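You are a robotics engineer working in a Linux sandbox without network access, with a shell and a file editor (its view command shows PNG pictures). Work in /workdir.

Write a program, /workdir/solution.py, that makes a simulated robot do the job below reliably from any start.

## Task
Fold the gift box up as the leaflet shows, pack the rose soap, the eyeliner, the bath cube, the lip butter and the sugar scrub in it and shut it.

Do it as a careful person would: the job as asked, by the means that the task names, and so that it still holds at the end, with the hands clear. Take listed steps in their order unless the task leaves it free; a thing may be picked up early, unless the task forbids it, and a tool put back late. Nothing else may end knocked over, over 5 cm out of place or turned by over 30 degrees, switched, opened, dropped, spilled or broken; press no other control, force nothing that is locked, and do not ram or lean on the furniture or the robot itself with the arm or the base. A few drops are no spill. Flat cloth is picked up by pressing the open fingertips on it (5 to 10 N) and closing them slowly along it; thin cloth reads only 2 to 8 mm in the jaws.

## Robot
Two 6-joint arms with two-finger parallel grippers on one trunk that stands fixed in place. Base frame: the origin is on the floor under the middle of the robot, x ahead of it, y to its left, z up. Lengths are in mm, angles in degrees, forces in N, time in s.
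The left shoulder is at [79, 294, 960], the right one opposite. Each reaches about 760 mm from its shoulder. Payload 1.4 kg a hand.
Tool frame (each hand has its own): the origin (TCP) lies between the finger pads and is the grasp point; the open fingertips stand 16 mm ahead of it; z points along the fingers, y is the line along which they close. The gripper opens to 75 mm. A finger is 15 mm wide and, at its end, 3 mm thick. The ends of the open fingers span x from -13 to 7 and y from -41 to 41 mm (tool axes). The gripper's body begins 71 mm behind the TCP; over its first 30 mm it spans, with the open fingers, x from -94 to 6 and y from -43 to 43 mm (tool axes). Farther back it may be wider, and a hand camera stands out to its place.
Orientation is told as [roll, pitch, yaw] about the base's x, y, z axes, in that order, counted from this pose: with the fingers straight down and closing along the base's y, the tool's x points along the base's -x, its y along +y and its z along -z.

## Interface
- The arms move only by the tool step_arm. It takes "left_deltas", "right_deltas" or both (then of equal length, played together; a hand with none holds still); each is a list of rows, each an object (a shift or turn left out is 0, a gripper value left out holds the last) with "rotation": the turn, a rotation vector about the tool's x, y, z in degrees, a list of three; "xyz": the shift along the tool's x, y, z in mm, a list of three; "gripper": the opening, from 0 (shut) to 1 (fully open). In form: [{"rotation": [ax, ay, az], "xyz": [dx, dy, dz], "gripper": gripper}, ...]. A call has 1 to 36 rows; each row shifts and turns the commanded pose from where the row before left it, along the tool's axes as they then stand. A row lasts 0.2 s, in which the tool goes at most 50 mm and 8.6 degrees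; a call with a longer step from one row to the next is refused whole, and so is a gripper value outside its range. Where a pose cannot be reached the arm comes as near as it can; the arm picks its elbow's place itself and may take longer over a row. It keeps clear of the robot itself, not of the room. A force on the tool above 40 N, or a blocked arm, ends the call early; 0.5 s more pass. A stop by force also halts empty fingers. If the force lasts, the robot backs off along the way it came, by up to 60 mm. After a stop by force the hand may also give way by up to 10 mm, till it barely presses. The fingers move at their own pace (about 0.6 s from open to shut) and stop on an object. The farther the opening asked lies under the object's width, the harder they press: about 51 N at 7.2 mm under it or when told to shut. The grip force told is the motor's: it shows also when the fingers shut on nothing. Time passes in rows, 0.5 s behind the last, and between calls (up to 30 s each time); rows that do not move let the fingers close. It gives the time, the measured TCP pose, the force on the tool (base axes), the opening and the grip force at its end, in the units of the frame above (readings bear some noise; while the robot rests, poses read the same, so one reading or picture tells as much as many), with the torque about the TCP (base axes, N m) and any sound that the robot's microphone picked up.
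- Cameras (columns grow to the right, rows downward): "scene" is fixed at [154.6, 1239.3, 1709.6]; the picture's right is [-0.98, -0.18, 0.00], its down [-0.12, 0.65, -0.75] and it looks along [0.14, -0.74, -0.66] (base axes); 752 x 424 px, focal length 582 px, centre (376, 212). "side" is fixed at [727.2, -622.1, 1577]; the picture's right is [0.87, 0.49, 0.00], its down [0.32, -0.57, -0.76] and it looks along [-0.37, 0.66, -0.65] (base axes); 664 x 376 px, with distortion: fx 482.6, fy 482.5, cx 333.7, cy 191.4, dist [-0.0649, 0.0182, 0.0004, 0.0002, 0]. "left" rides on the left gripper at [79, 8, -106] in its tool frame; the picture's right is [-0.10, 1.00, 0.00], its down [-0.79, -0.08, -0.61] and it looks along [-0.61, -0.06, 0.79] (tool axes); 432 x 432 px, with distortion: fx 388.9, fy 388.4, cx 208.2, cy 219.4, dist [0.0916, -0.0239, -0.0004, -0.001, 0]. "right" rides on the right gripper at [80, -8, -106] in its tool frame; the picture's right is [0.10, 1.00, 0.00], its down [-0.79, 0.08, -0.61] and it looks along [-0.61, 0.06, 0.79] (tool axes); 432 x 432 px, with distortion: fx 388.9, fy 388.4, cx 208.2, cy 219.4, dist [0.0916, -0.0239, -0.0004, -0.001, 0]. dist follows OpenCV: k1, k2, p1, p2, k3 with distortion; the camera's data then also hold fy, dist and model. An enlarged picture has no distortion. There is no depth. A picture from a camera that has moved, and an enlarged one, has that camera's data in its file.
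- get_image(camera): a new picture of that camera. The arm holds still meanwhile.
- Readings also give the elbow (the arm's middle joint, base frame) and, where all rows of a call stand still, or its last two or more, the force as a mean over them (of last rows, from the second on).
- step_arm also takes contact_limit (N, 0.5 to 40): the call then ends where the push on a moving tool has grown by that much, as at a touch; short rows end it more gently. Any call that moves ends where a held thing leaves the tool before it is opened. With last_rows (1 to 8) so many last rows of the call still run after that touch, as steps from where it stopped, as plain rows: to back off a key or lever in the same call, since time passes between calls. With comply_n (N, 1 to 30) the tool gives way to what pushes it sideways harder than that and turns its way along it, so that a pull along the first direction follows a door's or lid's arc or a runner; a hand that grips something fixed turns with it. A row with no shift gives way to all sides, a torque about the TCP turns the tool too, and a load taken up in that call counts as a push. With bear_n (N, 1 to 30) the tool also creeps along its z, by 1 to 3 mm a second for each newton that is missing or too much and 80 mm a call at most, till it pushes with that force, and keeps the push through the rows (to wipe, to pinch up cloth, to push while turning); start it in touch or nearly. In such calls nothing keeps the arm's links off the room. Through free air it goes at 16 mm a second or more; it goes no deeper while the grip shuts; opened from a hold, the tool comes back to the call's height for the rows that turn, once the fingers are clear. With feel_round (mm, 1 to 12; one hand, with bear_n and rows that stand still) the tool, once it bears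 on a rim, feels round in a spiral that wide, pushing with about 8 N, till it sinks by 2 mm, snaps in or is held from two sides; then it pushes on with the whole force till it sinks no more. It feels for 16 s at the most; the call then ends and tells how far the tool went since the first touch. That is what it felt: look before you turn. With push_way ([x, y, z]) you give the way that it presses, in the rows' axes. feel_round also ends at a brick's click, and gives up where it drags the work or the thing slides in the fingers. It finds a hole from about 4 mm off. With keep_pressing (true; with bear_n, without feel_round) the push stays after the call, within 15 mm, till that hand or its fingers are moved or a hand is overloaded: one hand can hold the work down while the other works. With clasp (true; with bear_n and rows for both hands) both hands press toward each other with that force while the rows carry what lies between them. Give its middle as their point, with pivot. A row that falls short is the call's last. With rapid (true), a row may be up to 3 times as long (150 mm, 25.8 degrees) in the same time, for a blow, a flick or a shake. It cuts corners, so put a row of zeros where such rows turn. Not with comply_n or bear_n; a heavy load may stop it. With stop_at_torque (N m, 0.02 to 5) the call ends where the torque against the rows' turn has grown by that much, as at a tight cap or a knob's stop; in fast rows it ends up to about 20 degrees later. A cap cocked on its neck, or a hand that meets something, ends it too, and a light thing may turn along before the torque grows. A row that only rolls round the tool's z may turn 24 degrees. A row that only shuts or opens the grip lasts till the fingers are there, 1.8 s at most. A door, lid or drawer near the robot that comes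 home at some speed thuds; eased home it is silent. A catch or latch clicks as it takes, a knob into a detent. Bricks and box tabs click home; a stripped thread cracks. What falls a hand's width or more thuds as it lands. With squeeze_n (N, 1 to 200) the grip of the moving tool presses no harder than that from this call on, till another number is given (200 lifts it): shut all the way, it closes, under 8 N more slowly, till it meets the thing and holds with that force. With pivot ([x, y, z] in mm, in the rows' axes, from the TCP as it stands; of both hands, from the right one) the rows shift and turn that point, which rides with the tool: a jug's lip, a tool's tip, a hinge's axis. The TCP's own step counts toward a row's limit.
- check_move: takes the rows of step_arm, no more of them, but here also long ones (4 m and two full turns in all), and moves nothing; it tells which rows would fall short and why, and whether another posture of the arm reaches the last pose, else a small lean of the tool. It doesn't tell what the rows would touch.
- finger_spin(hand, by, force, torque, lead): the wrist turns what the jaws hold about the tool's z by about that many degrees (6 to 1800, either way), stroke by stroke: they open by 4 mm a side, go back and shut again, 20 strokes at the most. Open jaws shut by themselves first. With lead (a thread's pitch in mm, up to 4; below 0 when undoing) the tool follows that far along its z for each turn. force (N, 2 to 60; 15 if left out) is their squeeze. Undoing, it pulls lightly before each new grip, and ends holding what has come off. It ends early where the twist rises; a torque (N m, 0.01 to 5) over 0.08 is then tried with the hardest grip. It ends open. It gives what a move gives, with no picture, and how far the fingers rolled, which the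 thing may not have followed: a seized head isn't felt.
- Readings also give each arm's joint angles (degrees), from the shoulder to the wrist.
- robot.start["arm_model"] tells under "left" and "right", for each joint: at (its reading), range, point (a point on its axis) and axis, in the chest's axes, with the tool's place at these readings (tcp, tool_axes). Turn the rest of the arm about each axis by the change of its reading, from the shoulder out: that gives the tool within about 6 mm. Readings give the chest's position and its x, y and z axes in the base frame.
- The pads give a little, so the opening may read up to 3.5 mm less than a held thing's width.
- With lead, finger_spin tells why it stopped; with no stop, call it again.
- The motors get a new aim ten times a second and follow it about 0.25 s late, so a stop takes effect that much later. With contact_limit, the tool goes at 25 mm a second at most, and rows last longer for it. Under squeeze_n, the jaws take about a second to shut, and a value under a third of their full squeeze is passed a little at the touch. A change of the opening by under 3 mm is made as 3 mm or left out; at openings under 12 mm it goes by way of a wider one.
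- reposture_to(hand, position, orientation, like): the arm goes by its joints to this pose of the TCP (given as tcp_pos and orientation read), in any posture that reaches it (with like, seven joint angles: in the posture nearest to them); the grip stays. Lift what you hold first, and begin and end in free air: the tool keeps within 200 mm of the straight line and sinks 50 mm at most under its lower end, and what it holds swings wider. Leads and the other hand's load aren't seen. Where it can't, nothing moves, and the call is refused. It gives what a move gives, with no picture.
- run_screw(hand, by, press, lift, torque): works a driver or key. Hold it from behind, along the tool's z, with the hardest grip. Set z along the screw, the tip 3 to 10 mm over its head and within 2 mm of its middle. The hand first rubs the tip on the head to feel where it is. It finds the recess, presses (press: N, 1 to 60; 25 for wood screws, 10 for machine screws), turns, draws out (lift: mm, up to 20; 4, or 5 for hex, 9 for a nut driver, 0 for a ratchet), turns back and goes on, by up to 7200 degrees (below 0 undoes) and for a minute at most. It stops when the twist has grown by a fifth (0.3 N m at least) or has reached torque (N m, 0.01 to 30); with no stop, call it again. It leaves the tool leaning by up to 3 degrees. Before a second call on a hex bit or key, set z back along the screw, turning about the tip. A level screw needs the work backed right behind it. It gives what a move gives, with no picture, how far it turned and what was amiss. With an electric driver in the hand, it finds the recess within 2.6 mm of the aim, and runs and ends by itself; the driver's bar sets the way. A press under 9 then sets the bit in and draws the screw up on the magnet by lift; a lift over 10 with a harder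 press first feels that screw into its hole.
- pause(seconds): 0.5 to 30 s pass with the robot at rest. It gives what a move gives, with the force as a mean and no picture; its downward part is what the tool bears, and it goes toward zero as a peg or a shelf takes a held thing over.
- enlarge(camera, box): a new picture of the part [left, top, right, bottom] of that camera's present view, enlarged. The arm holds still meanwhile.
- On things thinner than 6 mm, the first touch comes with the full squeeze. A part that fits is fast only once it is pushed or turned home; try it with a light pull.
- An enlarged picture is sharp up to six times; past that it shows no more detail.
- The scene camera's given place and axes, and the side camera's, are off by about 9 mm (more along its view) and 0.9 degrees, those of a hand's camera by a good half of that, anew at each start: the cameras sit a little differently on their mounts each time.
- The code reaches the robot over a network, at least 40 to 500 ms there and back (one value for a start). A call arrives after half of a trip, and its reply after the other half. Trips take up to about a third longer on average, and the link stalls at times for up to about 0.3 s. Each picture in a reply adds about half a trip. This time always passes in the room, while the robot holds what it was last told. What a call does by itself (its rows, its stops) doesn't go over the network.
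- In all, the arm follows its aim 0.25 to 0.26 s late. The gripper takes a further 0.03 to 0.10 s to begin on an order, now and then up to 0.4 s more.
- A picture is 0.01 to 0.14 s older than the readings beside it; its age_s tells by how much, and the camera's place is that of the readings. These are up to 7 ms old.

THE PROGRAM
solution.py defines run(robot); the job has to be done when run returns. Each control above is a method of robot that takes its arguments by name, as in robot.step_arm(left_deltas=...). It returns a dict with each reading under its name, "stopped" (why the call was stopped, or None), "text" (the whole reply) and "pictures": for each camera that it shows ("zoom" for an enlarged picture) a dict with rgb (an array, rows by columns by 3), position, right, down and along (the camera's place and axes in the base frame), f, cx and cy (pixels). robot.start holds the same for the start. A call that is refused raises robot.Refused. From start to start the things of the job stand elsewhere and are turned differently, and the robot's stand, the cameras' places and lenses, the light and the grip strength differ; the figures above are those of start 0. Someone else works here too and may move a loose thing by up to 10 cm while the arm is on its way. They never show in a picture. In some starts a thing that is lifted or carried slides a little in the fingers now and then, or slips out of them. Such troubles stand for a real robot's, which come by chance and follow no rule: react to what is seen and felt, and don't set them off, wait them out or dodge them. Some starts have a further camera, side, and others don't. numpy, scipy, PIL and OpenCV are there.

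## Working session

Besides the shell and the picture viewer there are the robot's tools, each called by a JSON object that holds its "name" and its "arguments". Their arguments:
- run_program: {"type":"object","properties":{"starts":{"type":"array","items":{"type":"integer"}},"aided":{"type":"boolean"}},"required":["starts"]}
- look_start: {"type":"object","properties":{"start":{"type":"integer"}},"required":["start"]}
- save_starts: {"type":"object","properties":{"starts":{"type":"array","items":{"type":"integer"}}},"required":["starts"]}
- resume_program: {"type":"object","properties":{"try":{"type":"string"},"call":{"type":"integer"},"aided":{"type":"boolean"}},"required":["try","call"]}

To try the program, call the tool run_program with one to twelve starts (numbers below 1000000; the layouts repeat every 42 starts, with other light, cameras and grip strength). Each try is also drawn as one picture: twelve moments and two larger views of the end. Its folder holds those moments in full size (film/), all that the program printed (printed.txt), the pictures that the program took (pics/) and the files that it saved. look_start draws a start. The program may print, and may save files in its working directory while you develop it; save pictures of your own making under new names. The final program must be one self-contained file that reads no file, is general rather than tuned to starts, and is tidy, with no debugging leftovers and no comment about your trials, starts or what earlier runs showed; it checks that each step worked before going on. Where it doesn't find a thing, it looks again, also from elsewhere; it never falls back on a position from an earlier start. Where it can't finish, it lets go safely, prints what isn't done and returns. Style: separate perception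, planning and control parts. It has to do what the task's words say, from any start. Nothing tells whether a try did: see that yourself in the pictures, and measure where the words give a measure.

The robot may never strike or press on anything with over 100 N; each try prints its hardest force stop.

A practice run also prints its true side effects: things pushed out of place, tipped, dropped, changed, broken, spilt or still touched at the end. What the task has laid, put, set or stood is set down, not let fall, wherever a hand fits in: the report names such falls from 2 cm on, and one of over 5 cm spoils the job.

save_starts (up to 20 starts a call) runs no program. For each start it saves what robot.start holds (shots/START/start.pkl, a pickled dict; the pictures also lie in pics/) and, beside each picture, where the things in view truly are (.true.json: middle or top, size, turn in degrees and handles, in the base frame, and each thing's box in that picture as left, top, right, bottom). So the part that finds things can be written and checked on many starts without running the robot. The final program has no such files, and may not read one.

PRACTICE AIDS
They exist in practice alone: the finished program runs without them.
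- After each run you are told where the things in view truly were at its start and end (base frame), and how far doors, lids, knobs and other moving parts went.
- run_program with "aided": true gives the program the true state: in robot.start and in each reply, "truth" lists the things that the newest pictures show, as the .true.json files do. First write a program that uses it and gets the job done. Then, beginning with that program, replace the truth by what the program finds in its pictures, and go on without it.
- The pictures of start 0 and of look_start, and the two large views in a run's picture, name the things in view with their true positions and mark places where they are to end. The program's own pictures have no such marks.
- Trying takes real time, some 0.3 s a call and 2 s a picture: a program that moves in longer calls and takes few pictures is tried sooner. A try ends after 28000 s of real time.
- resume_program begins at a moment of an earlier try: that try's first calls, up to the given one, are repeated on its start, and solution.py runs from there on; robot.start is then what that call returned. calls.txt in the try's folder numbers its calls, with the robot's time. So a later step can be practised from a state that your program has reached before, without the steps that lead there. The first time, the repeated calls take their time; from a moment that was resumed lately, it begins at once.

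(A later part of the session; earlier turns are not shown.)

```bash
cd /workdir && cat src/f_things.py src/g_paths.py src/k_hands.py
```

```text
# ======================================================================================
# Perception: the leaflet and the gifts
# ======================================================================================

def find_leaflet(view, camera):
    """Place of the leaflet's lower edge, and how well it was found."""
    image = np.log(view.rgb.min(2) + 20)
    place, score = np.array([700.0, 200, 0]), 0
    for inset, reach, step in ((25, (225, 400, 45), (25, 25, 7.5)), (10, (32, 32, 9), (8, 8, 3)), (5, (9, 9, 3), (3, 3, 1))):
        places = grid(place, reach, step)
        scores = outline_scores(view, camera, image, *rim_points(LEAFLET, inset), places, 0.35)
        place, score = places[scores.argmax()], scores.max()
    return place, score


def likeness(view, gift):
    """An image that is about 1 higher on a gift than around it. Black is darker or less red than wood and card."""
    if gift.hues is None:
        image = np.log(view.rgb + 10) @ np.float32([-2, 0, 1]) / 0.3
    else:
        hue, saturation, value = np.moveaxis(cv2.cvtColor(view.rgb / 255, cv2.COLOR_RGB2HSV), -1, 0)
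        half = np.ptp(gift.hues) / 2
        image = between(wrap(hue - np.mean(gift.hues)), -half, half, 8) * saturation * value / (value + 0.06) / 0.14
    return image.astype(np.float32)


def open_to_view(view, camera, box, leaflet):
    """The pixels that are not hidden by the robot, the leaflet or the raised parts of the box."""
    free = view.free.copy()
    for corners in [put(LEAFLET, leaflet)] + [box.corners([name]) for name in NAMES]:
        if corners[:, 2].max() > TABLE_Z + 25 and camera.depth(corners).min() > 10:
            corners[:, 2] = np.maximum(corners[:, 2], TABLE_Z + 22)
            cv2.fillConvexPoly(free, cv2.convexHull(camera.project(corners).astype(np.int32)), 0)
    return free


def gift_scores(gift, level, camera, image, free, places, inset):
    """How well the outline of a gift shows at each of some places, on opposite sides alike: at most 1.

    Mainly its top shows its colour; its sides mirror what it lies on.
    """
    top, outward = (put(points, places) for points in gift.rim())
    outward[..., :2] -= places[:, None, :2]
    top[..., 2] = level + gift.size[2]
    outline = top - UP * gift.size[2] * (((top - camera.position) * outward).sum(-1, keepdims=True) < 0)
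    outside = camera.project(outline + inset * outward)
    steps = [np.tanh(1.5 * (sample_image(image, camera.project(rim - inset * outward)) - sample_image(image, outside)))
             for rim in (top, outline)]
    steps = np.average(steps, 0, (0.85, 0.15) if level > TABLE_Z or gift.hues is None else (0.6, 0.4))
    steps = np.where(camera.shows(outside) & (sample_image(free, outside) > 0.99), steps, 0.3)
    return 0.7 * np.minimum(steps, np.roll(steps, steps.shape[1] // 2, 1)).mean(1) + 0.3 * steps.mean(1)


def find_gift(view, camera, gift, box, leaflet):
    """Where a gift most likely lies in a picture: how well it shows there, its place and its level."""
    image, free = likeness(view, gift), open_to_view(view, camera, box, leaflet)
    cells = np.stack(np.meshgrid(np.arange(130, 860, 5.0), np.arange(-520, 520, 5.0), [TABLE_Z + 12]), -1)[:, :, 0]
    pixels = camera.project(cells)
    seen = camera.shows(pixels) * (camera.depth(cells) > 40) * sample_image(free, pixels)
    values = sample_image(cv2.blur(image, (5, 5)), pixels)
    near, around = (ndimage.gaussian_filter(values * seen, size) / (ndimage.gaussian_filter(seen, size) + 1e-6)
                    for size in (gift.size[1] / 15, gift.size[1] / 5 + 2))
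    blobs = (near - around) * seen
    peaks = (blobs == ndimage.maximum_filter(blobs, 9)) & (blobs > 0.15)
    best = 0.0, None, TABLE_Z
    for cell in cells[peaks][np.argsort(-blobs[peaks])[:12 if gift.hues is None else 4]]:
        place, level = flat(cell), FLOOR_Z if box.holds(cell) else TABLE_Z
        pixel = camera.depth(cell) / camera.focal[0]
        for inset, reach, step, sweep, turning in ((4, 0.45 * gift.size[0], 4, 90, 10), (2.5, 6, 2, 12, 4), (0, 2.1, 0.7, 4, 1)):
            places = grid(place, (reach, reach, 0 if gift.round else sweep), (step, step, turning))
            scores = gift_scores(gift, level, camera, image, free, places, max(inset, 1.6 * pixel))
            weights = np.exp(100 * (scores - scores.max())) * (np.abs(places[:, 2] - places[scores.argmax(), 2]) < 25)
            place = weights @ places / weights.sum()
            if scores.max() < 0.35:
                break
        if scores.max() > best[0]:
            best = scores.max(), place, level
    return best


# ======================================================================================
# Planning: free space
# ======================================================================================

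NO_FORCE = np.zeros(3)
JOINT_COST = np.array([1.0, 1.0, 0.9, 0.6, 0.5, 0.3])
PARKED = np.array([-65.0, -5.0, 100.0, 70.0, 90.0, 0.0])


@dataclass(frozen=True, eq=False)
class Step:
    """A point on a hand's way: its true pose, its opening, and the force that a point of it presses with."""
    pose: Pose
    opening: float
    force: np.ndarray = field(default_factory=NO_FORCE.copy)
    contact: np.ndarray = field(default_factory=NO_FORCE.copy)

    def shifted(self, shift):
        return replace(self, pose=self.pose.shifted(shift))

    def pressing(self, force):
        return replace(self, force=force)

    def toward(self, other, share):
        return Step(self.pose.toward(other.pose, share), *[(1 - share) * getattr(self, name) + share * getattr(other, name)
                                                           for name in ("opening", "force", "contact")])

    def line(self, other, count):
        return [self.toward(other, (i + 1) / count) for i in range(count)]


@dataclass(frozen=True, eq=False)
class Plan:
    """Moves, one after the other or side by side, and what they cost; none if the work can't be done."""
    cost: float = np.inf
    moves: tuple = ()


def finger_lead(axes, toward, depth):
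    """How far the shut fingers, at a depth behind their end, stand ahead of that end in a direction."""
    way = toward @ axes
    return depth * (0.84 * max(-way[0], 0) + 0.16 * abs(way[1]) - way[2])


def fingertip_at(point, axes, toward, force=0.0):
    """The step at which the shut fingers, pushing toward a direction, touch a point."""
    contact = np.clip(30 * toward @ axes, [-7, -2.5, 0], [7, 2.5, 0])
    return Step(Pose.placing(contact, point, axes), 0.0, force * toward, contact)


def between_arms(centres, others):
    """Distance of spheres' centres to the spheres of the other arm, beyond a margin."""
    return (spatial.distance.cdist(centres.reshape(-1, 3), others) - RADII).min(1).reshape(centres.shape[:-1]) - 22


@dataclass(frozen=True, eq=False)
class World:
    """What the arms have to keep clear of."""
    box: Box
    leaflet: np.ndarray
    gifts: list
    models: dict
    postures: dict
    openings: dict
    doubts: dict

    def with_arm(self, side, posture, opening):
        return replace(self, postures={**self.postures, side: posture}, openings={**self.openings, side: opening})

    def alone(self, side):
        return self.with_arm(OTHER[side], None, 0)

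    def without(self, *gifts):
        return replace(self, gifts=[gift for gift in self.gifts if gift not in gifts])

    def clearance(self, side, postures, opening, work=None, load=0.0):
        """The least room around an arm in each posture, beyond the margins.

        `work` names the panels that the fingers of a working hand may touch; they may touch the table, too.
        `load` is how far a held thing stands out of the fingers.
        """
        postures, free = np.atleast_2d(postures), work is None
        centres = self.models[side].spheres(postures, opening)
        radii = RADII + load * FINGERS + self.doubts[side]
        panels = np.full(centres.shape[:2], 100.0)
        low = centres[..., 2] - radii < self.box.corners()[:, 2].max() + 60
        touched = np.outer(np.isin(NAMES, work or ()), np.broadcast_to(FINGERS, low.shape)[low])
        panels[low] = np.where(touched, 100, self.box.distances(centres[low])).min(0)
        room = [panels - (10 if free else 2), centres[..., 2] - TABLE_Z - (10 if free else np.where(FINGERS, -np.inf, 5)),
                beyond_leaflet(centres, self.leaflet) - 20, np.where(UPPER_ARM, np.inf, beyond_trunk(centres) - 5)]
        room += [gift.distance(centres) - (10 if free else 3) for gift in self.gifts]
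        if self.postures[OTHER[side]] is not None:
            other = self.models[OTHER[side]].spheres(self.postures[OTHER[side]], self.openings[OTHER[side]])
            room.append(between_arms(centres, other))
        own = np.linalg.norm(centres[:, HAND, None] - centres[:, None, UPPER_ARM], axis=-1) - RADII[HAND, None] - RADII[UPPER_ARM]
        return np.min([(np.min(room, 0) - radii).min(1), own.min((1, 2)) - 15, 2 * (joint_room(postures) - 3)], 0)

    def room(self, side, steps, work=None):
        """The least room on a hand's way; negative if it can't be gone."""
        model, openings, postures = self.models[side], [step.opening for step in steps], []
        for step in steps:
            postures.append(model.posture(step.pose))
            if joint_room(postures[-1]) < 3:
                return 2 * (joint_room(postures[-1]) - 3)
        aims = np.array([posture + model.give(posture, step.force, step.contact) for posture, step in zip(postures, steps)])
        trunk = beyond_trunk(arm_spheres(side, aims, openings)[:, ~UPPER_ARM]) - RADII[~UPPER_ARM]
        return min(self.clearance(side, postures, openings, work).min(), trunk.min() - 10, 2 * joint_room(aims).min() - 2)

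    def spheres(self, side, steps):
        model = self.models[side]
        return model.spheres(np.array([model.posture(step.pose) for step in steps]), [step.opening for step in steps])

    def effort(self, side, posture):
        """How far an arm has to turn its joints to get to a posture."""
        return np.abs((posture - self.postures[side]) * JOINT_COST).max()

    def posture(self, side, step):
        return self.models[side].posture(step.pose)

    def stiffness(self, side, step):
        return self.models[side].stiffness(self.posture(side, step))

    def route(self, side, goal, opening, load=0.0):
        """Postures that lead an arm to a goal through free space, or None."""
        start, random = self.postures[side], np.random.default_rng(0)
        ends = np.array([start, goal])
        tight = np.minimum(self.clearance(side, ends, opening, load=load) - 1, 0)

        def free_part(a, b):
            way = np.linspace(a, b, int(np.abs((b - a) * JOINT_COST).max() / 2) + 2)[1:]
            allowed = np.minimum((tight + 0.5 * np.abs((way[:, None] - ends) * JOINT_COST).max(-1)).min(1), 0)
            blocked = np.flatnonzero(self.clearance(side, way, opening, load=load) < allowed)
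            return (way[max(blocked[0] - 2, 0)] if blocked[0] > 1 else None, False) if len(blocked) else (b, True)

        def extend(tree, target):
            branch = min(tree, key=lambda path: np.linalg.norm((path[-1] - target) * JOINT_COST))
            end, whole = free_part(branch[-1], target)
            if end is not None:
                tree.append(branch + [end])
            return end is not None, whole

        trees = [[start]], [[goal]]
        path = [start, goal] if free_part(start, goal)[1] else None
        for attempt in range(400):
            if path:
                break
            grown, met = trees[attempt % 2], trees[1 - attempt % 2]
            target = grown[0][0] + random.normal([0, -12, -6, 8, 0, 0], 6 + attempt / 6)
            if extend(grown, np.clip(target, JOINT_LOW + 4, JOINT_HIGH - 4))[0] and extend(met, grown[-1][-1])[1]:
                path = trees[0][-1] + trees[1][-1][-2::-1]
        while path and (skips := [i for i in range(1, len(path) - 1) if free_part(path[i - 1], path[i + 1])[1]]):
            del path[skips[0]]
        return path and path[1:]


def lookouts(world, side, targets, distances, random, count=40):
    """Free postures from which a hand's camera sees one of some points, from within a range of distances."""
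    postures = []
    for _ in range(15 * count):
        axes = turn([*random.uniform(-45, 45, 2), 0]) @ hand_axes(heading(random.uniform(0, 360)))
        sight = axes @ LENS_ALONG[side]
        if sight[2] < -0.55:
            eye = targets[random.integers(len(targets))] - sight * random.uniform(*distances)
            postures.append(world.models[side].posture(Pose.placing(LENS[side], eye, axes)))
    postures = np.array(postures)[joint_room(np.array(postures)) > 8]
    return postures[world.clearance(side, postures, JAWS) > 8][:count] if len(postures) else postures


# ======================================================================================
# Control: arms and cameras
# ======================================================================================

class Trouble(Exception):
    """A step could not be done."""


class Hands:
    """Drives the arms to true poses, and takes pictures."""

    def __init__(self, robot, belief):
        self.robot, self.belief, self.reading = robot, belief, dict(robot.start)
        self.aims = {side: self.posture(side) for side in SIGN}
        self.trims = {side: np.zeros(6) for side in SIGN}
        self.jaws = {side: self.width(side) for side in SIGN}
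        self.progress, self.clicks = 0, 0
        self.samples = {name: self._view(name, picture) for name, picture in robot.start["pictures"].items()}

    def posture(self, side):
        return np.delete(np.array(self.reading[side + "_joint angles"], float), 2)

    def width(self, side):
        return self.reading[side + "_width"]

    def strain(self, side):
        """The torques with which the joints press on something."""
        return (self.aims[side] - self.trims[side] - self.posture(side)) / MOTOR_GIVE

    def pose(self, side):
        return self.belief.model(side).pose(self.posture(side) - GEAR_GIVE * self.strain(side))

    def step(self, side):
        return Step(self.pose(side), self.jaws[side])

    def picture(self, name, box=None):
        reply = self._call("enlarge", camera=name, box=box) if box else self._call("get_image", camera=name)
        return self._view(name, reply["pictures"]["zoom" if box else name])

    def wait(self, seconds):
        for done in range(0, seconds, 30):
            self._call("pause", seconds=min(seconds - done, 30))

    def travel(self, side, path, opening):
        """Go through free air by way of some postures; tells whether the arm got there."""
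        self.trims[side] = np.zeros(6)
        last = path[-1] + ((path[-2] if len(path) > 1 else self.aims[side]) - path[-1]) * 0.03
        if not self._play({side: [(posture, opening) for posture in path[:-1] + [last, path[-1]]]}):
            return False
        self.anchor(side)
        return True

    def anchor(self, side):
        """After a stop the robot may aim elsewhere than it is thought to; a free hand shows where."""
        for _ in range(2):
            goal = self.aims[side]
            shift, angle = hand_pose(side, goal).gap(hand_pose(side, self.posture(side)))
            if shift > 6 or angle > 2:
                self.aims[side] = self.posture(side)
                self._play({side: [(goal, self.jaws[side])]})

    def follow(self, ways, **options):
        """Take one hand or both through steps, each in a row or more; tells whether they went all the way."""
        return self._play({side: [(self._aim(side, step), step.opening) for step in steps]
                           for side, steps in ways.items()}, **options)

    def insist(self, ways, **options):
        """Like follow, but it goes on where the robot stops because the card has slid in the jaws."""
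        idle = {side: [(self.aims[side], self.jaws[side])] for side in SIGN if side not in ways}
        trims = dict(self.trims)
        while not self.follow(ways, **options):
            if "left the tool" not in str(self.reading["stopped"]) or idle and not self._play(idle):
                return False
            self.trims = dict(trims)
            ways = {side: steps[min(self.progress, len(steps) - 1):] for side, steps in ways.items()}
        return True

    def move(self, side, step, pace=30.0, **options):
        """Go straight to a step, by `pace` mm a row."""
        start = self.step(side)
        shift, angle = start.pose.gap(step.pose)
        return self.follow({side: start.line(step, int(max(shift / pace, angle / 7)) + 1)}, **options)

    def grip(self, side, opening, **options):
        """Work the jaws while the hand keeps its aim."""
        return self._play({side: [(self.aims[side], opening)] * 3}, **options)

    def settle(self, side, step, tolerance=1.0):
        """Work off what the joints' friction leaves between a free hand and its goal."""
        model = self.belief.model(side)
        goal = model.posture(step.pose, exact=True)
        for _ in range(4):
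            shift, angle = model.pose(self.posture(side)).gap(step.pose)
            if shift < tolerance and angle < 0.6 * tolerance:
                break
            trim = self.trims[side] + goal - self.posture(side)
            self.trims[side] = trim / max(np.abs(trim).max() / 3, 1)
            self.follow({side: [step]})

    def touch(self, side, step):
        """Come down till the hand's contact point lightly touches; tells how much higher than the step it does."""
        above = step.shifted(9 * UP)
        self.move(side, above)
        self.settle(side, above)
        depth = 0.5 + 5 / self.belief.model(side).stiffness(self.posture(side))
        way = above.line(step.shifted(-depth * UP), 4)
        for _ in range(4):
            self.follow({side: way})
            height = self.pose(side).at(step.contact)[2] - step.pose.at(step.contact)[2]
            if self.reading[side + "_wrist_force"][2] > 4:
                break
            way = [way[-1].shifted(-2 * UP)]
        return height

    def _aim(self, side, step):
        model = self.belief.model(side)
        posture = model.posture(step.pose, exact=True)
        return posture + model.give(posture, step.force, step.contact) + self.trims[side]

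    def _play(self, ways, **options):
        rows, ends = {side: [] for side in ways}, []
        aims, jaws = dict(self.aims), dict(self.jaws)
        for goals in zip(*ways.values()):
            goals = dict(zip(ways, goals))
            for count in itertools.count(1):
                parts = {side: self._rows(side, aims[side], goal[0], count) for side, goal in goals.items()}
                if all(np.linalg.norm(row["xyz"]) < 48 and np.linalg.norm(row["rotation"]) < 8.4
                       for part in parts.values() for row in part):
                    break
            for side, (aim, opening) in goals.items():
                if abs(opening - ways[side][-1][1]) < 3:
                    opening = ways[side][-1][1]
                if abs(opening - jaws[side]) >= 3 or (opening != jaws[side] and opening in (0, JAWS)):
                    parts[side][0]["gripper"], jaws[side] = float(np.clip(opening / JAWS, 0, 1)), opening
                rows[side] += parts[side]
                aims[side] = aim
            ends.append(len(rows[side]))
        for first in range(0, ends[-1], 36):
            reply = self._call("step_arm", **{side + "_deltas": rows[side][first:first + 36] for side in rows}, **options)
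            if reply["stopped"] or "out of reach" in reply["text"]:
                for side in SIGN if reply["stopped"] else ways:
                    self.aims[side], self.trims[side] = self.posture(side), np.zeros(6)
                self.jaws.update({side: self.width(side) for side in ways})
                row = re.search(r"in row (\d+)", str(reply["stopped"]))
                self.progress = np.searchsorted(ends, first + int(row[1]) if row else ends[-1])
                return False
        self.aims, self.jaws = aims, jaws
        return True

    @staticmethod
    def _rows(side, start, goal, count):
        if np.array_equal(start, goal):
            return [{"xyz": [0.0] * 3, "rotation": [0.0] * 3} for _ in range(count)]
        poses = [hand_pose(side, posture).backed(TIP_AHEAD) for posture in np.linspace(start, goal, count + 1)]
        return [{"xyz": ((b.point - a.point) @ a.axes).tolist(), "rotation": turn_vector(a.axes.T @ b.axes).tolist()}
                for a, b in zip(poses, poses[1:])]

    def _call(self, tool, **arguments):
        reply = getattr(self.robot, tool)(**arguments)
        self.reading.update(reply)
        self.clicks += "".join(re.findall(r"heard:.*", reply["text"])).count("click")
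        return reply

    def _view(self, name, picture):
        return View(name, picture, {side: self.posture(side) for side in SIGN}, {side: self.width(side) for side in SIGN})
```

```bash
cd /workdir && cat src/j_lid.py
```

```text
# ======================================================================================
# Planning: the lid
# ======================================================================================

LID_LENGTH, TUCK_LENGTH = 162.9, 44.9
LID_CREASE, RIDGE = np.array([86.5, 54.5]), np.array([-78.0, 56.0])  # v and height; the ridge is the front wall's inner edge
HOOKED = 14.0
TUCKED, SHUT = 169.0, 182.0


def swung(box, angle):
    """The box with the lid swung up from the table: first the back wall rises, then the lid bends. At 180 it is level."""
    back = min(angle - box["lid"], 90)
    return box.bent({"back": back, "lid": angle - back})


def swing(box):
    return box["back"] + box["lid"]


def lid_lifts(box, side, peak=62):
    """Ways to take the lid by its tuck, lift it off the table with the back wall, and let it down till it rests."""
    angles = np.r_[np.linspace(box["back"], peak, 14), np.linspace(peak, rest_angle(peak), 6)[1:]]
    boxes = [box.bent({"back": angle, "tuck": min(box["tuck"], max(110 - angle, box["tuck"] - 20))}) for angle in angles]
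    moves = []
    for u, lean, flip in itertools.product((0, -35, 35), (0, 15, -15, 30, -30), (1, -1)):
        steps = [Step(Pose(b.on("tuck", u, 302.4 + 20) + b.rotations[INDEX["lid"], :, 1] * b["back"] / 30,
                           hand_axes(box.axes[:, 1], swing(b) + b["tuck"] - 90, lean, flip)), 0) for b in boxes]
        opened = replace(steps[0], opening=24)
        moves.append(Move(side, Step(opened.pose.backed(50), 24), [opened, steps[0]] + steps, ("tuck",),
                          0.1 * abs(u) + 0.4 * abs(lean), boxes[:1] * 2 + boxes, 16))
    return moves


def lid_push(box, axes, u, reach, moment=CREASE):
    """The step at which the shut fingers bear on the outside of the lid, `reach` from its crease."""
    toward = box.rotations[INDEX["lid"], :, 2]
    lead = max(finger_lead(axes, toward, LID_LENGTH - reach), 0)
    return fingertip_at(box.on("lid", u, 139.5 + reach, -CARD / 2 - lead), axes, toward, moment / reach)


def behind_lid(box, step):
    """The step from which fingers come under the lid, clear of its end."""
    _, v, _ = box.local(box.on("lid", 0, 302.4) - step.pose.point + box.at(0, 0))
    return step.pressing(NO_FORCE).shifted((max(v, 0) + 25) * box.axes[:, 1] + 15 * UP)


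def back_pushes(box, side):
    """Ways to push the back wall upright.

    A push on the lid may bend the lid's crease instead. So the fingers only lift the lid out of their way,
    run down it, and push on the wall itself.
    """
    moves = []
    for slant, u, lean, flip in itertools.product((60, 53, 46), (0, 30, -30), (0, 15, -15), (1, -1)):
        axes, steep = hand_axes(box.axes[:, 1], -slant, lean, flip), max(126 - slant + box["lid"] / 4, swing(box))
        keys = np.r_[np.linspace((max(swing(box) - 8, 7), 130), (steep, 130), 12), np.linspace((steep, 130), (steep, 50), 6)[1:]]
        boxes = [swung(box, angle) for angle, _ in keys]
        steps = [lid_push(b, axes, u, reach, CREASE / 2) for b, (_, reach) in zip(boxes, keys)]
        steps += steps[-1].line(Step(Pose(box.at(u, 137, 22), axes), 0), 5)
        walls = [box.bent({"back": angle}) for angle in np.linspace(36, 90, 8)]
        steps += [fingertip_at(b.on("back", u, 86.5 + 36, -CARD / 2), axes, b.rotations[INDEX["back"], :, 2], b["back"] / 18) for b in walls]
        boxes += boxes[-1:] * 5 + walls
        hover, peak = behind_lid(box, steps[0]), len(steps)
        steps += steps[-1].pressing(NO_FORCE).line(Step(Pose(box.at(u, 220, 45), axes), 0), 10)
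        boxes[len(keys):] = walls[-1:] * (len(steps) - len(keys))
        moves.append(Move(side, hover, steps, ("back", "lid", "tuck"), 0.8 * (60 - slant) + 0.1 * abs(u) + 0.3 * abs(lean), boxes, peak))
    return moves


def astride(box, u, slant, lean, flip, slack=1.5):
    """The step at which the jaws stand astride the front wall, with the inner finger hooked over its ridge."""
    opening = (10 + HOOKED * sind(slant) + slack) / cosd(slant)
    pad = [0, flip * (opening - slack) / 2, -HOOKED]
    return Step(Pose.placing(pad, box.at(u, *RIDGE), hand_axes(box.axes[:, 1], slant, lean, flip)), opening)


def on_finger(box, slant, depth):
    """The box with the tuck's end on the back of the hooked finger, or just before it, at a depth behind the finger's end."""
    along, across = depth - HOOKED, np.interp(depth, (0, 32, 80), (2.5, 7.5, 22))
    ahead = LID_CREASE[0] - RIDGE[0] + along * sind(slant) - across * cosd(slant)
    up = RIDGE[1] - LID_CREASE[1] + along * cosd(slant) + across * sind(slant)
    cosine = (ahead**2 + up**2 - LID_LENGTH**2 - TUCK_LENGTH**2) / (2 * LID_LENGTH * TUCK_LENGTH)
    tuck = max(np.degrees(np.arccos(min(cosine, 1))), box["tuck"])
    slope = bearing((ahead, up)) + bearing((LID_LENGTH + TUCK_LENGTH * cosd(tuck), TUCK_LENGTH * sind(tuck)))
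    return box.bent({"back": 90, "lid": 90 - slope, "tuck": tuck})


def shutting(box):
    """Rows of the box's state, the slant of the hooked finger and how far it is drawn out, and the lid's resistance.

    The lid comes over till the tuck's end is at the hooked finger. That finger rights itself, which bends the tuck,
    and then guides it into the box like a shoehorn.
    """
    first = np.interp(box["tuck"], (30, 60), (55, 41))
    bending = [(on_finger(box, slant, depth), slant, 0, 2) for slant, depth in np.linspace((first, 66), (16, 54), 9)]
    rows = [(swung(box, angle), first, 0, 1) for angle in np.linspace(swing(box) - 8, swing(bending[0][0]), 25)] + bending
    bent = bending[-1][0].bent({"lid": 0, "tuck": 100})
    rows += [(swung(bent, angle), 16, 0, 3.5) for angle in np.linspace(swing(bending[-1][0]), TUCKED, 11)[1:]]
    rows += [(swung(bent, TUCKED + drawn / 12), 16 + drawn / 3, drawn, 3.5) for drawn in (0, 5, 10, 16, 24, 36, 50)]
    return rows + [(swung(bent, angle), *rows[-1][1:]) for angle in np.linspace(swing(rows[-1][0]), SHUT, 7)[1:]]


def shoehorns(box, side):
    """Ways to hold the box by its front wall and to guide the tuck in."""
    rows, moves = shutting(box), []
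    boxes = [row[0].bent({"tuck": 100}) for row in rows]
    for u, lean, flip in itertools.product((0, -20, 20), (0, 12, -12, 24, -24), (1, -1)):
        steps = [astride(box, u, slant, lean, flip, 1.5 + min(drawn, 10)).shifted(UP * drawn) for _, slant, drawn, _ in rows]
        opened = astride(box, u, rows[0][1], lean, flip, 14)
        moves.append(Move(side, opened.shifted(UP * 55), [opened] + steps[1:], FRONT_WALL + ("tuck", "lid"),
                          0.1 * abs(u) + 0.5 * abs(lean), boxes))
    return moves


def lid_pushes(box, side):
    """Ways to push the lid over from behind and down."""
    rows, moves = shutting(box), []
    for u, yaw, slant in itertools.product((0, 30, -30), range(0, 360, 30), (38, 30, 46)):
        upright, steps = box.axes @ hand_axes(heading(yaw)), []
        for state, _, _, resistance in rows:
            axes = turn(-box.axes[:, 0] * np.interp(swing(state), (110, 150), (slant, 26))) @ upright
            steps.append(lid_push(state, axes, u, np.interp(swing(state), (65, 95), (130, 100)), resistance * CREASE))
        lead = finger_lead(steps[0].pose.axes, rows[0][0].rotations[INDEX["lid"], :, 2], 33)
        moves.append(Move(side, behind_lid(box, steps[0]), steps, ("lid", "tuck"),
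                          0.1 * abs(u) + 0.3 * abs(slant - 38) + 0.5 * max(lead, 0), [row[0] for row in rows]))
    return moves


def plan_shut(world):
    return plan_pair(world, shoehorns(world.box, "right"), lid_pushes(world.box, "left"))


def floor_holds(box):
    """Ways for the right hand to hold the floor down, clear of the rising lid."""
    spots = [("base", u, v, 0.1 * (v + 45) + 0.1 * abs(u)) for u in (0, -40, 40) for v in (-45, -20)]
    return [replace(hold, steps=2 * hold.steps, boxes=[box, swung(box, 92)]) for hold in holds_on(box, "right", spots, 20)]


def plan_back(world):
    return plan_pair(world, floor_holds(world.box), back_pushes(world.box, "left"))


def plan_lift(world):
    """The lid is lifted off the table where the back wall can then be raised, and the box be packed and shut."""
    box = world.box
    lifted, standing = (replace(world, box=swung(box, angle)) for angle in (20, 42))
    later = packing_cost(standing)
    for planner, state in ((plan_shut, standing), (plan_back, lifted)):
        if later == np.inf or (later := later + planner(state).cost) == np.inf:
            return Plan()
    plan = plan_pair(world, floor_holds(box), lid_lifts(box, "left"))
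    return Plan(plan.cost + later, plan.moves)


# ======================================================================================
# Planning: the gifts
# ======================================================================================

BEDS = {"rose soap": (-28, 36), "eyeliner": (0, -48), "bath cube": (34, 36), "lip butter": (-30, -11), "sugar scrub": (29, -10)}
LOW_CARRY, HIGH_CARRY = 30.0, 72.0


@dataclass(frozen=True, eq=False)
class Grip:
    """A hand's hold on a gift: the bearing of the jaws in the gift's axes, and the hand's lean and tilt.

    Jaws that come askew turn the gift as they close.
    """
    side: str
    gift: Gift
    across: float
    lean: float
    skew: float
    tilt: float

    @property
    def width(self):
        return self.gift.size[0 if self.across % 180 == 0 else 1]

    @property
    def place(self):
        return self.gift.place + [0, 0, self.skew]

    def step(self, place, level, opening=0.0):
        """Where the hand is when the gift lies at a place."""
        axes = hand_axes(heading(place[2] + self.across), self.tilt, self.lean)
        height = 4 + 6 * cosd(self.lean) + 7 * abs(sind(self.lean)) + self.width / 2 * abs(sind(self.tilt))
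        return Step(Pose.placing([0, 0, -6], flat(place, level + height), axes), opening)

    def around(self, gap):
        width = self.width if self.gift.round else (self.width + 20 * abs(sind(self.skew))) / cosd(self.skew)
        return self.step(self.place, self.gift.level, min(width + 2 * gap, JAWS))


def grips(world, gift):
    """The holds that can be taken on a gift where it lies, each with its cost; awkward ones only if there are few others."""
    found = []
    bearings = range(0, 360, 30) if gift.round else (90, 270, 0, 180) if gift.size[0] < 62 else (90, 270)
    plain = (0, 15, -15, 30, -30, 42, -45), (0,), (0,)
    awkward = range(-45, 46, 9), (0, 10, -10, 20, -20, 32, -32), (0, 14, -14)
    for choices in (plain, awkward):
        for side, across, lean, skew, tilt in itertools.product(SIGN, bearings, *choices) if len(found) < 2 else ():
            grip = Grip(side, gift, across, lean, skew, tilt)
            step = grip.around(9)
            room = world.without(gift).alone(side).room(side, [step, step.shifted(UP * 50)], ("base",))
            if room > 0 and abs(skew) <= 72 - grip.width:
                cost = 0.5 * (abs(lean) + grip.width - min(room, 10)) + abs(skew) + 2 * abs(tilt)
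                found.append((cost + 0.03 * world.effort(side, world.posture(side, step)), grip))
    return sorted(found, key=lambda pair: pair[0])


def carry_way(world, grip, place, level):
    """Steps that take a gift low over the table, and over the wall of the box where they must, to a place; or None."""
    gift, box, radius = grip.gift, world.box, grip.gift.radius
    start, goal = np.r_[grip.place, gift.level], np.r_[place, level]
    middle = (start + goal)[:2] / 2
    for via in (middle, box.at(0, -160)[:2], middle - [80, 0], middle - [160, 60]):
        legs = np.linalg.norm([via - start[:2], goal[:2] - via], axis=1)
        count = int(max(legs.sum() / 18, abs(goal[2] - start[2]) / 7)) + 3
        way = np.linspace(start, goal, count)
        for axis in (0, 1):
            way[:, axis] = np.interp(np.linspace(0, legs.sum(), count), (0, legs[0], legs.sum()), (start[axis], via[axis], goal[axis]))
        centres = np.c_[way[:, :2], np.full(count, TABLE_Z + LOW_CARRY + 10)]
        way[:, 3] = TABLE_Z + np.interp(box.distances(centres).min(0) - radius, (30, 75), (HIGH_CARRY, LOW_CARRY))
        centres[:, 2] = way[:, 3] + radius
        if min(beyond_leaflet(centres - UP * radius, world.leaflet).min() - 15, box.distances(centres).min() - 4) < radius:
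            continue
        way = np.r_[np.linspace(start, way[0], 4)[1:-1], way, np.linspace(way[-1], goal, 5)[1:]]
        steps = [grip.step(point[:3], point[3], grip.width) for point in way]
        if world.room(grip.side, steps[::-2], ("base",)) > 0:
            return [replace(step, opening=0) for step in steps]
    return None


def plan_carry(world, gift, goals, level, holds=None):
    """The best hold on a gift and the way on which it takes the gift to one of some places (x, y, yaw, cost), or None."""
    options = []
    for cost, grip in holds or grips(world, gift):
        free = world.without(gift).alone(grip.side)
        for *place, extra in goals:
            for turned in wrap(place[2] - grip.place[2]) + np.array([0, -360, 360]):
                if abs(turned) < 200:
                    options.append((cost + extra + 0.03 * abs(turned), grip, free, np.r_[place[:2], grip.place[2] + turned]))
    best, best_cost = None, np.inf
    for cost, grip, free, place in sorted(options, key=lambda option: option[0]):
        if cost - 12 >= best_cost:
            break
        released = grip.step(place, level, grip.width + 8)
        room = free.room(grip.side, [released, released.shifted(UP * HOVER)], ("base",))
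        if room > 0 and cost - 2 * min(room, 6) < best_cost and (steps := carry_way(free, grip, place, level)):
            best, best_cost = (grip, place, steps), cost - 2 * min(room, 6)
    return best


def beds(box, gift):
    """Places for a gift in the box, with their costs."""
    turns = range(0, 360, 30) if gift.round else range(0, 360, gift.period)
    return [(*box.at(*BEDS[gift.name])[:2], box.place[2] + turned, 0) for turned in turns]


def packing_cost(world):
    """How far the right hand has to lean to reach the farthest bed."""
    gift = next(gift for gift in all_gifts() if BEDS[gift.name] == max(BEDS.values()))
    gift.found(np.array(beds(world.box, gift)[0][:3]), FLOOR_Z)
    return min((0.6 * max(abs(grip.lean) - 25, 0) for _, grip in grips(world, gift) if grip.side == "right"), default=np.inf)


# ======================================================================================
# Planning: where to work
# ======================================================================================

HOME = np.array([395.0, 135.0, 0.0])  # where both arms reach the box well
SIDES = ("left side", "right side")
EARS = ("left back ear", "right back ear", "right front ear", "left front ear")
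WINGS = ("left wing", "right wing")
MOVING_COST = 14.0


class Table:
    """The part of the table's top that is known to be there: around the things on it, and in front of the robot."""
    DIRECTIONS = np.array([heading(side + skew) for side in range(0, 360, 90) for skew in (-15, 0, 15)])

    def __init__(self, box, leaflet, gifts):
        points = np.vstack([box.corners(), put(LEAFLET, leaflet), [gift.middle for gift in gifts], [[300, 0, 0], [300, 400, 0]]])
        self.reaches = (points @ self.DIRECTIONS.T).max(0) + 30

    def holds(self, points, radius=0.0):
        return (points @ self.DIRECTIONS.T + radius < self.reaches).all(-1)


def slide(box, place):
    """The box on its way to a place."""
    count = int(max(np.linalg.norm((place - box.place)[:2]) / 14, abs(place[2] - box.place[2]) / 3)) + 2
    return [box.moved(between) for between in np.linspace(box.place, place, count)]


def pulls(boxes, side):
    """Ways to slide the box by a side wall that stands."""
    moves = []
    for name, v, lean, flip in itertools.product(SIDES, (0, 35, -35), (0, 15, -15, 30, -30), (1, -1)):
        if boxes[0][name] > 60:
            sign = PANELS[name].outward[0]
            steps = [Step(Pose(box.on(name, sign * 104, v), hand_axes(sign * box.axes[:, 0], box[name] - 90, lean, flip)), 0) for box in boxes]
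            steps[0] = replace(steps[0], opening=30)
            moves.append(Move(side, steps[0].shifted(UP * 55), steps, (name,), 0.05 * abs(v - 20) + 0.3 * abs(lean), boxes))
    return moves


def drags(boxes, side):
    """Ways to slide the flat blank with the open fingertips; it follows best if they bear on its middle."""
    moves, lying = [], tuple(name for name in NAMES if boxes[0].corners([name])[:, 2].max() < FLOOR_Z + 2)
    for u, v, yaw, lean in itertools.product((0, -40, 40, -80), (60, 20, 110), range(0, 360, 30), (0, 15, -15, 30)):
        contact = np.array([7.0 * np.sign(lean), 0, 0])
        poses = [Pose.placing(contact, box.at(u, v, CARD), box.axes @ hand_axes(heading(yaw), 0, lean)) for box in boxes]
        pull = (poses[-1].point - poses[0].point) / max(np.linalg.norm(poses[-1].point - poses[0].point), 15)
        steps = [Step(pose, JAWS, 12 * (0.4 * pull - UP), contact) for pose in poses]
        moves.append(Move(side, Step(poses[0], JAWS).shifted(UP * HOVER), steps, lying, 0.2 * np.hypot(u, v - 60) + 0.4 * abs(lean), boxes))
    return moves


def plan_slide(world, place):
    boxes = slide(world.box, place)
    return plan_one(world.alone("left"), pulls(boxes, "left") or drags(boxes, "left"))


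def beyond_work(points, boxes, spheres):
    """Distance of points to some states of the box and to the spheres of arms at work."""
    distances = [box.distances(points).min(0) for box in boxes]
    return np.min(distances + [(spatial.distance.cdist(points, centres) - RADII).min(1) for centres in spheres], 0)


def in_the_way(gifts, boxes, spheres=()):
    distances = beyond_work(np.array([gift.middle for gift in gifts]), boxes, spheres)
    return [gift for gift, distance in zip(gifts, distances) if distance < gift.radius + 18 and gift.level == TABLE_Z]


def best_place(world, table, planner):
    """The place for the box at which some work is best done, if it is worth moving for, and the plan for that work there.

    Gifts count as a cost only, since they can be set aside.
    """
    box, bare = world.box, world.without(*world.gifts)
    chosen, best_plan = None, planner(bare)
    best_cost = best_plan.cost
    places = grid(HOME, (100, 180, 20), (20, 45, 10))
    extras = (MOVING_COST + (0 if max(box[name] for name in SIDES) > 60 else 25)
              + np.linalg.norm((places - HOME) * [0.12, 0.06, 0.35], axis=1))
    gap = min(beyond_leaflet(box.carry(EDGE_PANEL, EDGE_POINT), world.leaflet).min() - 2, 15)
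    for extra, place in sorted(zip(extras, places), key=lambda pair: pair[0]):
        if extra + 0.8 * min(best_plan.cost, 28) >= best_cost:
            break
        boxes = [box.moved(between) for between in np.linspace(box.place, place, 6)[1:]]
        if (not table.holds(boxes[-1].corners(["base", "lid"])).all()
                or min(beyond_leaflet(b.carry(EDGE_PANEL, EDGE_POINT), world.leaflet).min() for b in boxes) < gap):
            continue
        extra += 6 * len(in_the_way(world.gifts, boxes))
        plan = planner(replace(bare, box=boxes[-1]))
        if extra + plan.cost < best_cost:
            nearby = max(planner(replace(bare, box=box.moved(place + shift * X))).cost for shift in (-6, 6))
            cost = extra + plan.cost + np.clip(nearby - plan.cost, 0, 15)
            if cost < best_cost and plan_slide(bare, place).moves:
                chosen, best_plan, best_cost = place, plan, cost
    return chosen, best_plan


def aside_places(world, table, gift, boxes, spheres):
    """Free places for a gift, with their costs: best is well clear of all later work, and easy to reach."""
    points = grid((430, -200, TABLE_Z + 10), (250, 250, 0), (25, 25, 1))
    gaps = np.min([other.distance(points) for other in world.gifts if other is not gift], 0) - gift.radius
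    free = (table.holds(points, gift.radius) & (beyond_work(points, boxes, spheres) > gift.radius + 30) & (gaps > 20)
            & (beyond_leaflet(points, world.leaflet) > gift.radius + 30))
    later = beyond_work(points, [Box.blank(*HOME), Box.blank(*HOME - 60 * Y)], ()) - gift.radius
    costs = 0.4 * np.maximum(70 - later, 0) + 0.3 * np.maximum(45 - gaps, 0) + 0.03 * np.linalg.norm(points - gift.middle, axis=1)
    reach = np.linalg.norm((points - SHOULDER["right"])[:, :2], axis=1)
    costs += 0.1 * np.maximum(reach - 520, 0) + 0.3 * np.maximum(290 - points[:, 0], 0)
    free &= reach < 630
    chosen = np.flatnonzero(free)[np.argsort(costs[free])[:40]]
    return [(*points[i, :2], gift.place[2] + turned, costs[i]) for i in chosen for turned in (0, -45, 45)]


def packing_goals(world, table, gift):
    """Where to carry a gift next, and at what level: to its bed, or first to a place where it can be gripped for that."""
    goals = beds(world.box, gift)
    if plan_carry(world, gift, goals, FLOOR_Z):
        return goals, FLOOR_Z
    halts = (halt for halt in aside_places(world, table, gift, [world.box], ())
             if plan_carry(world.without(gift), replace(gift, place=np.array(halt[:3]), level=TABLE_Z), goals, FLOOR_Z))
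    return list(itertools.islice(halts, 20)), TABLE_Z
```

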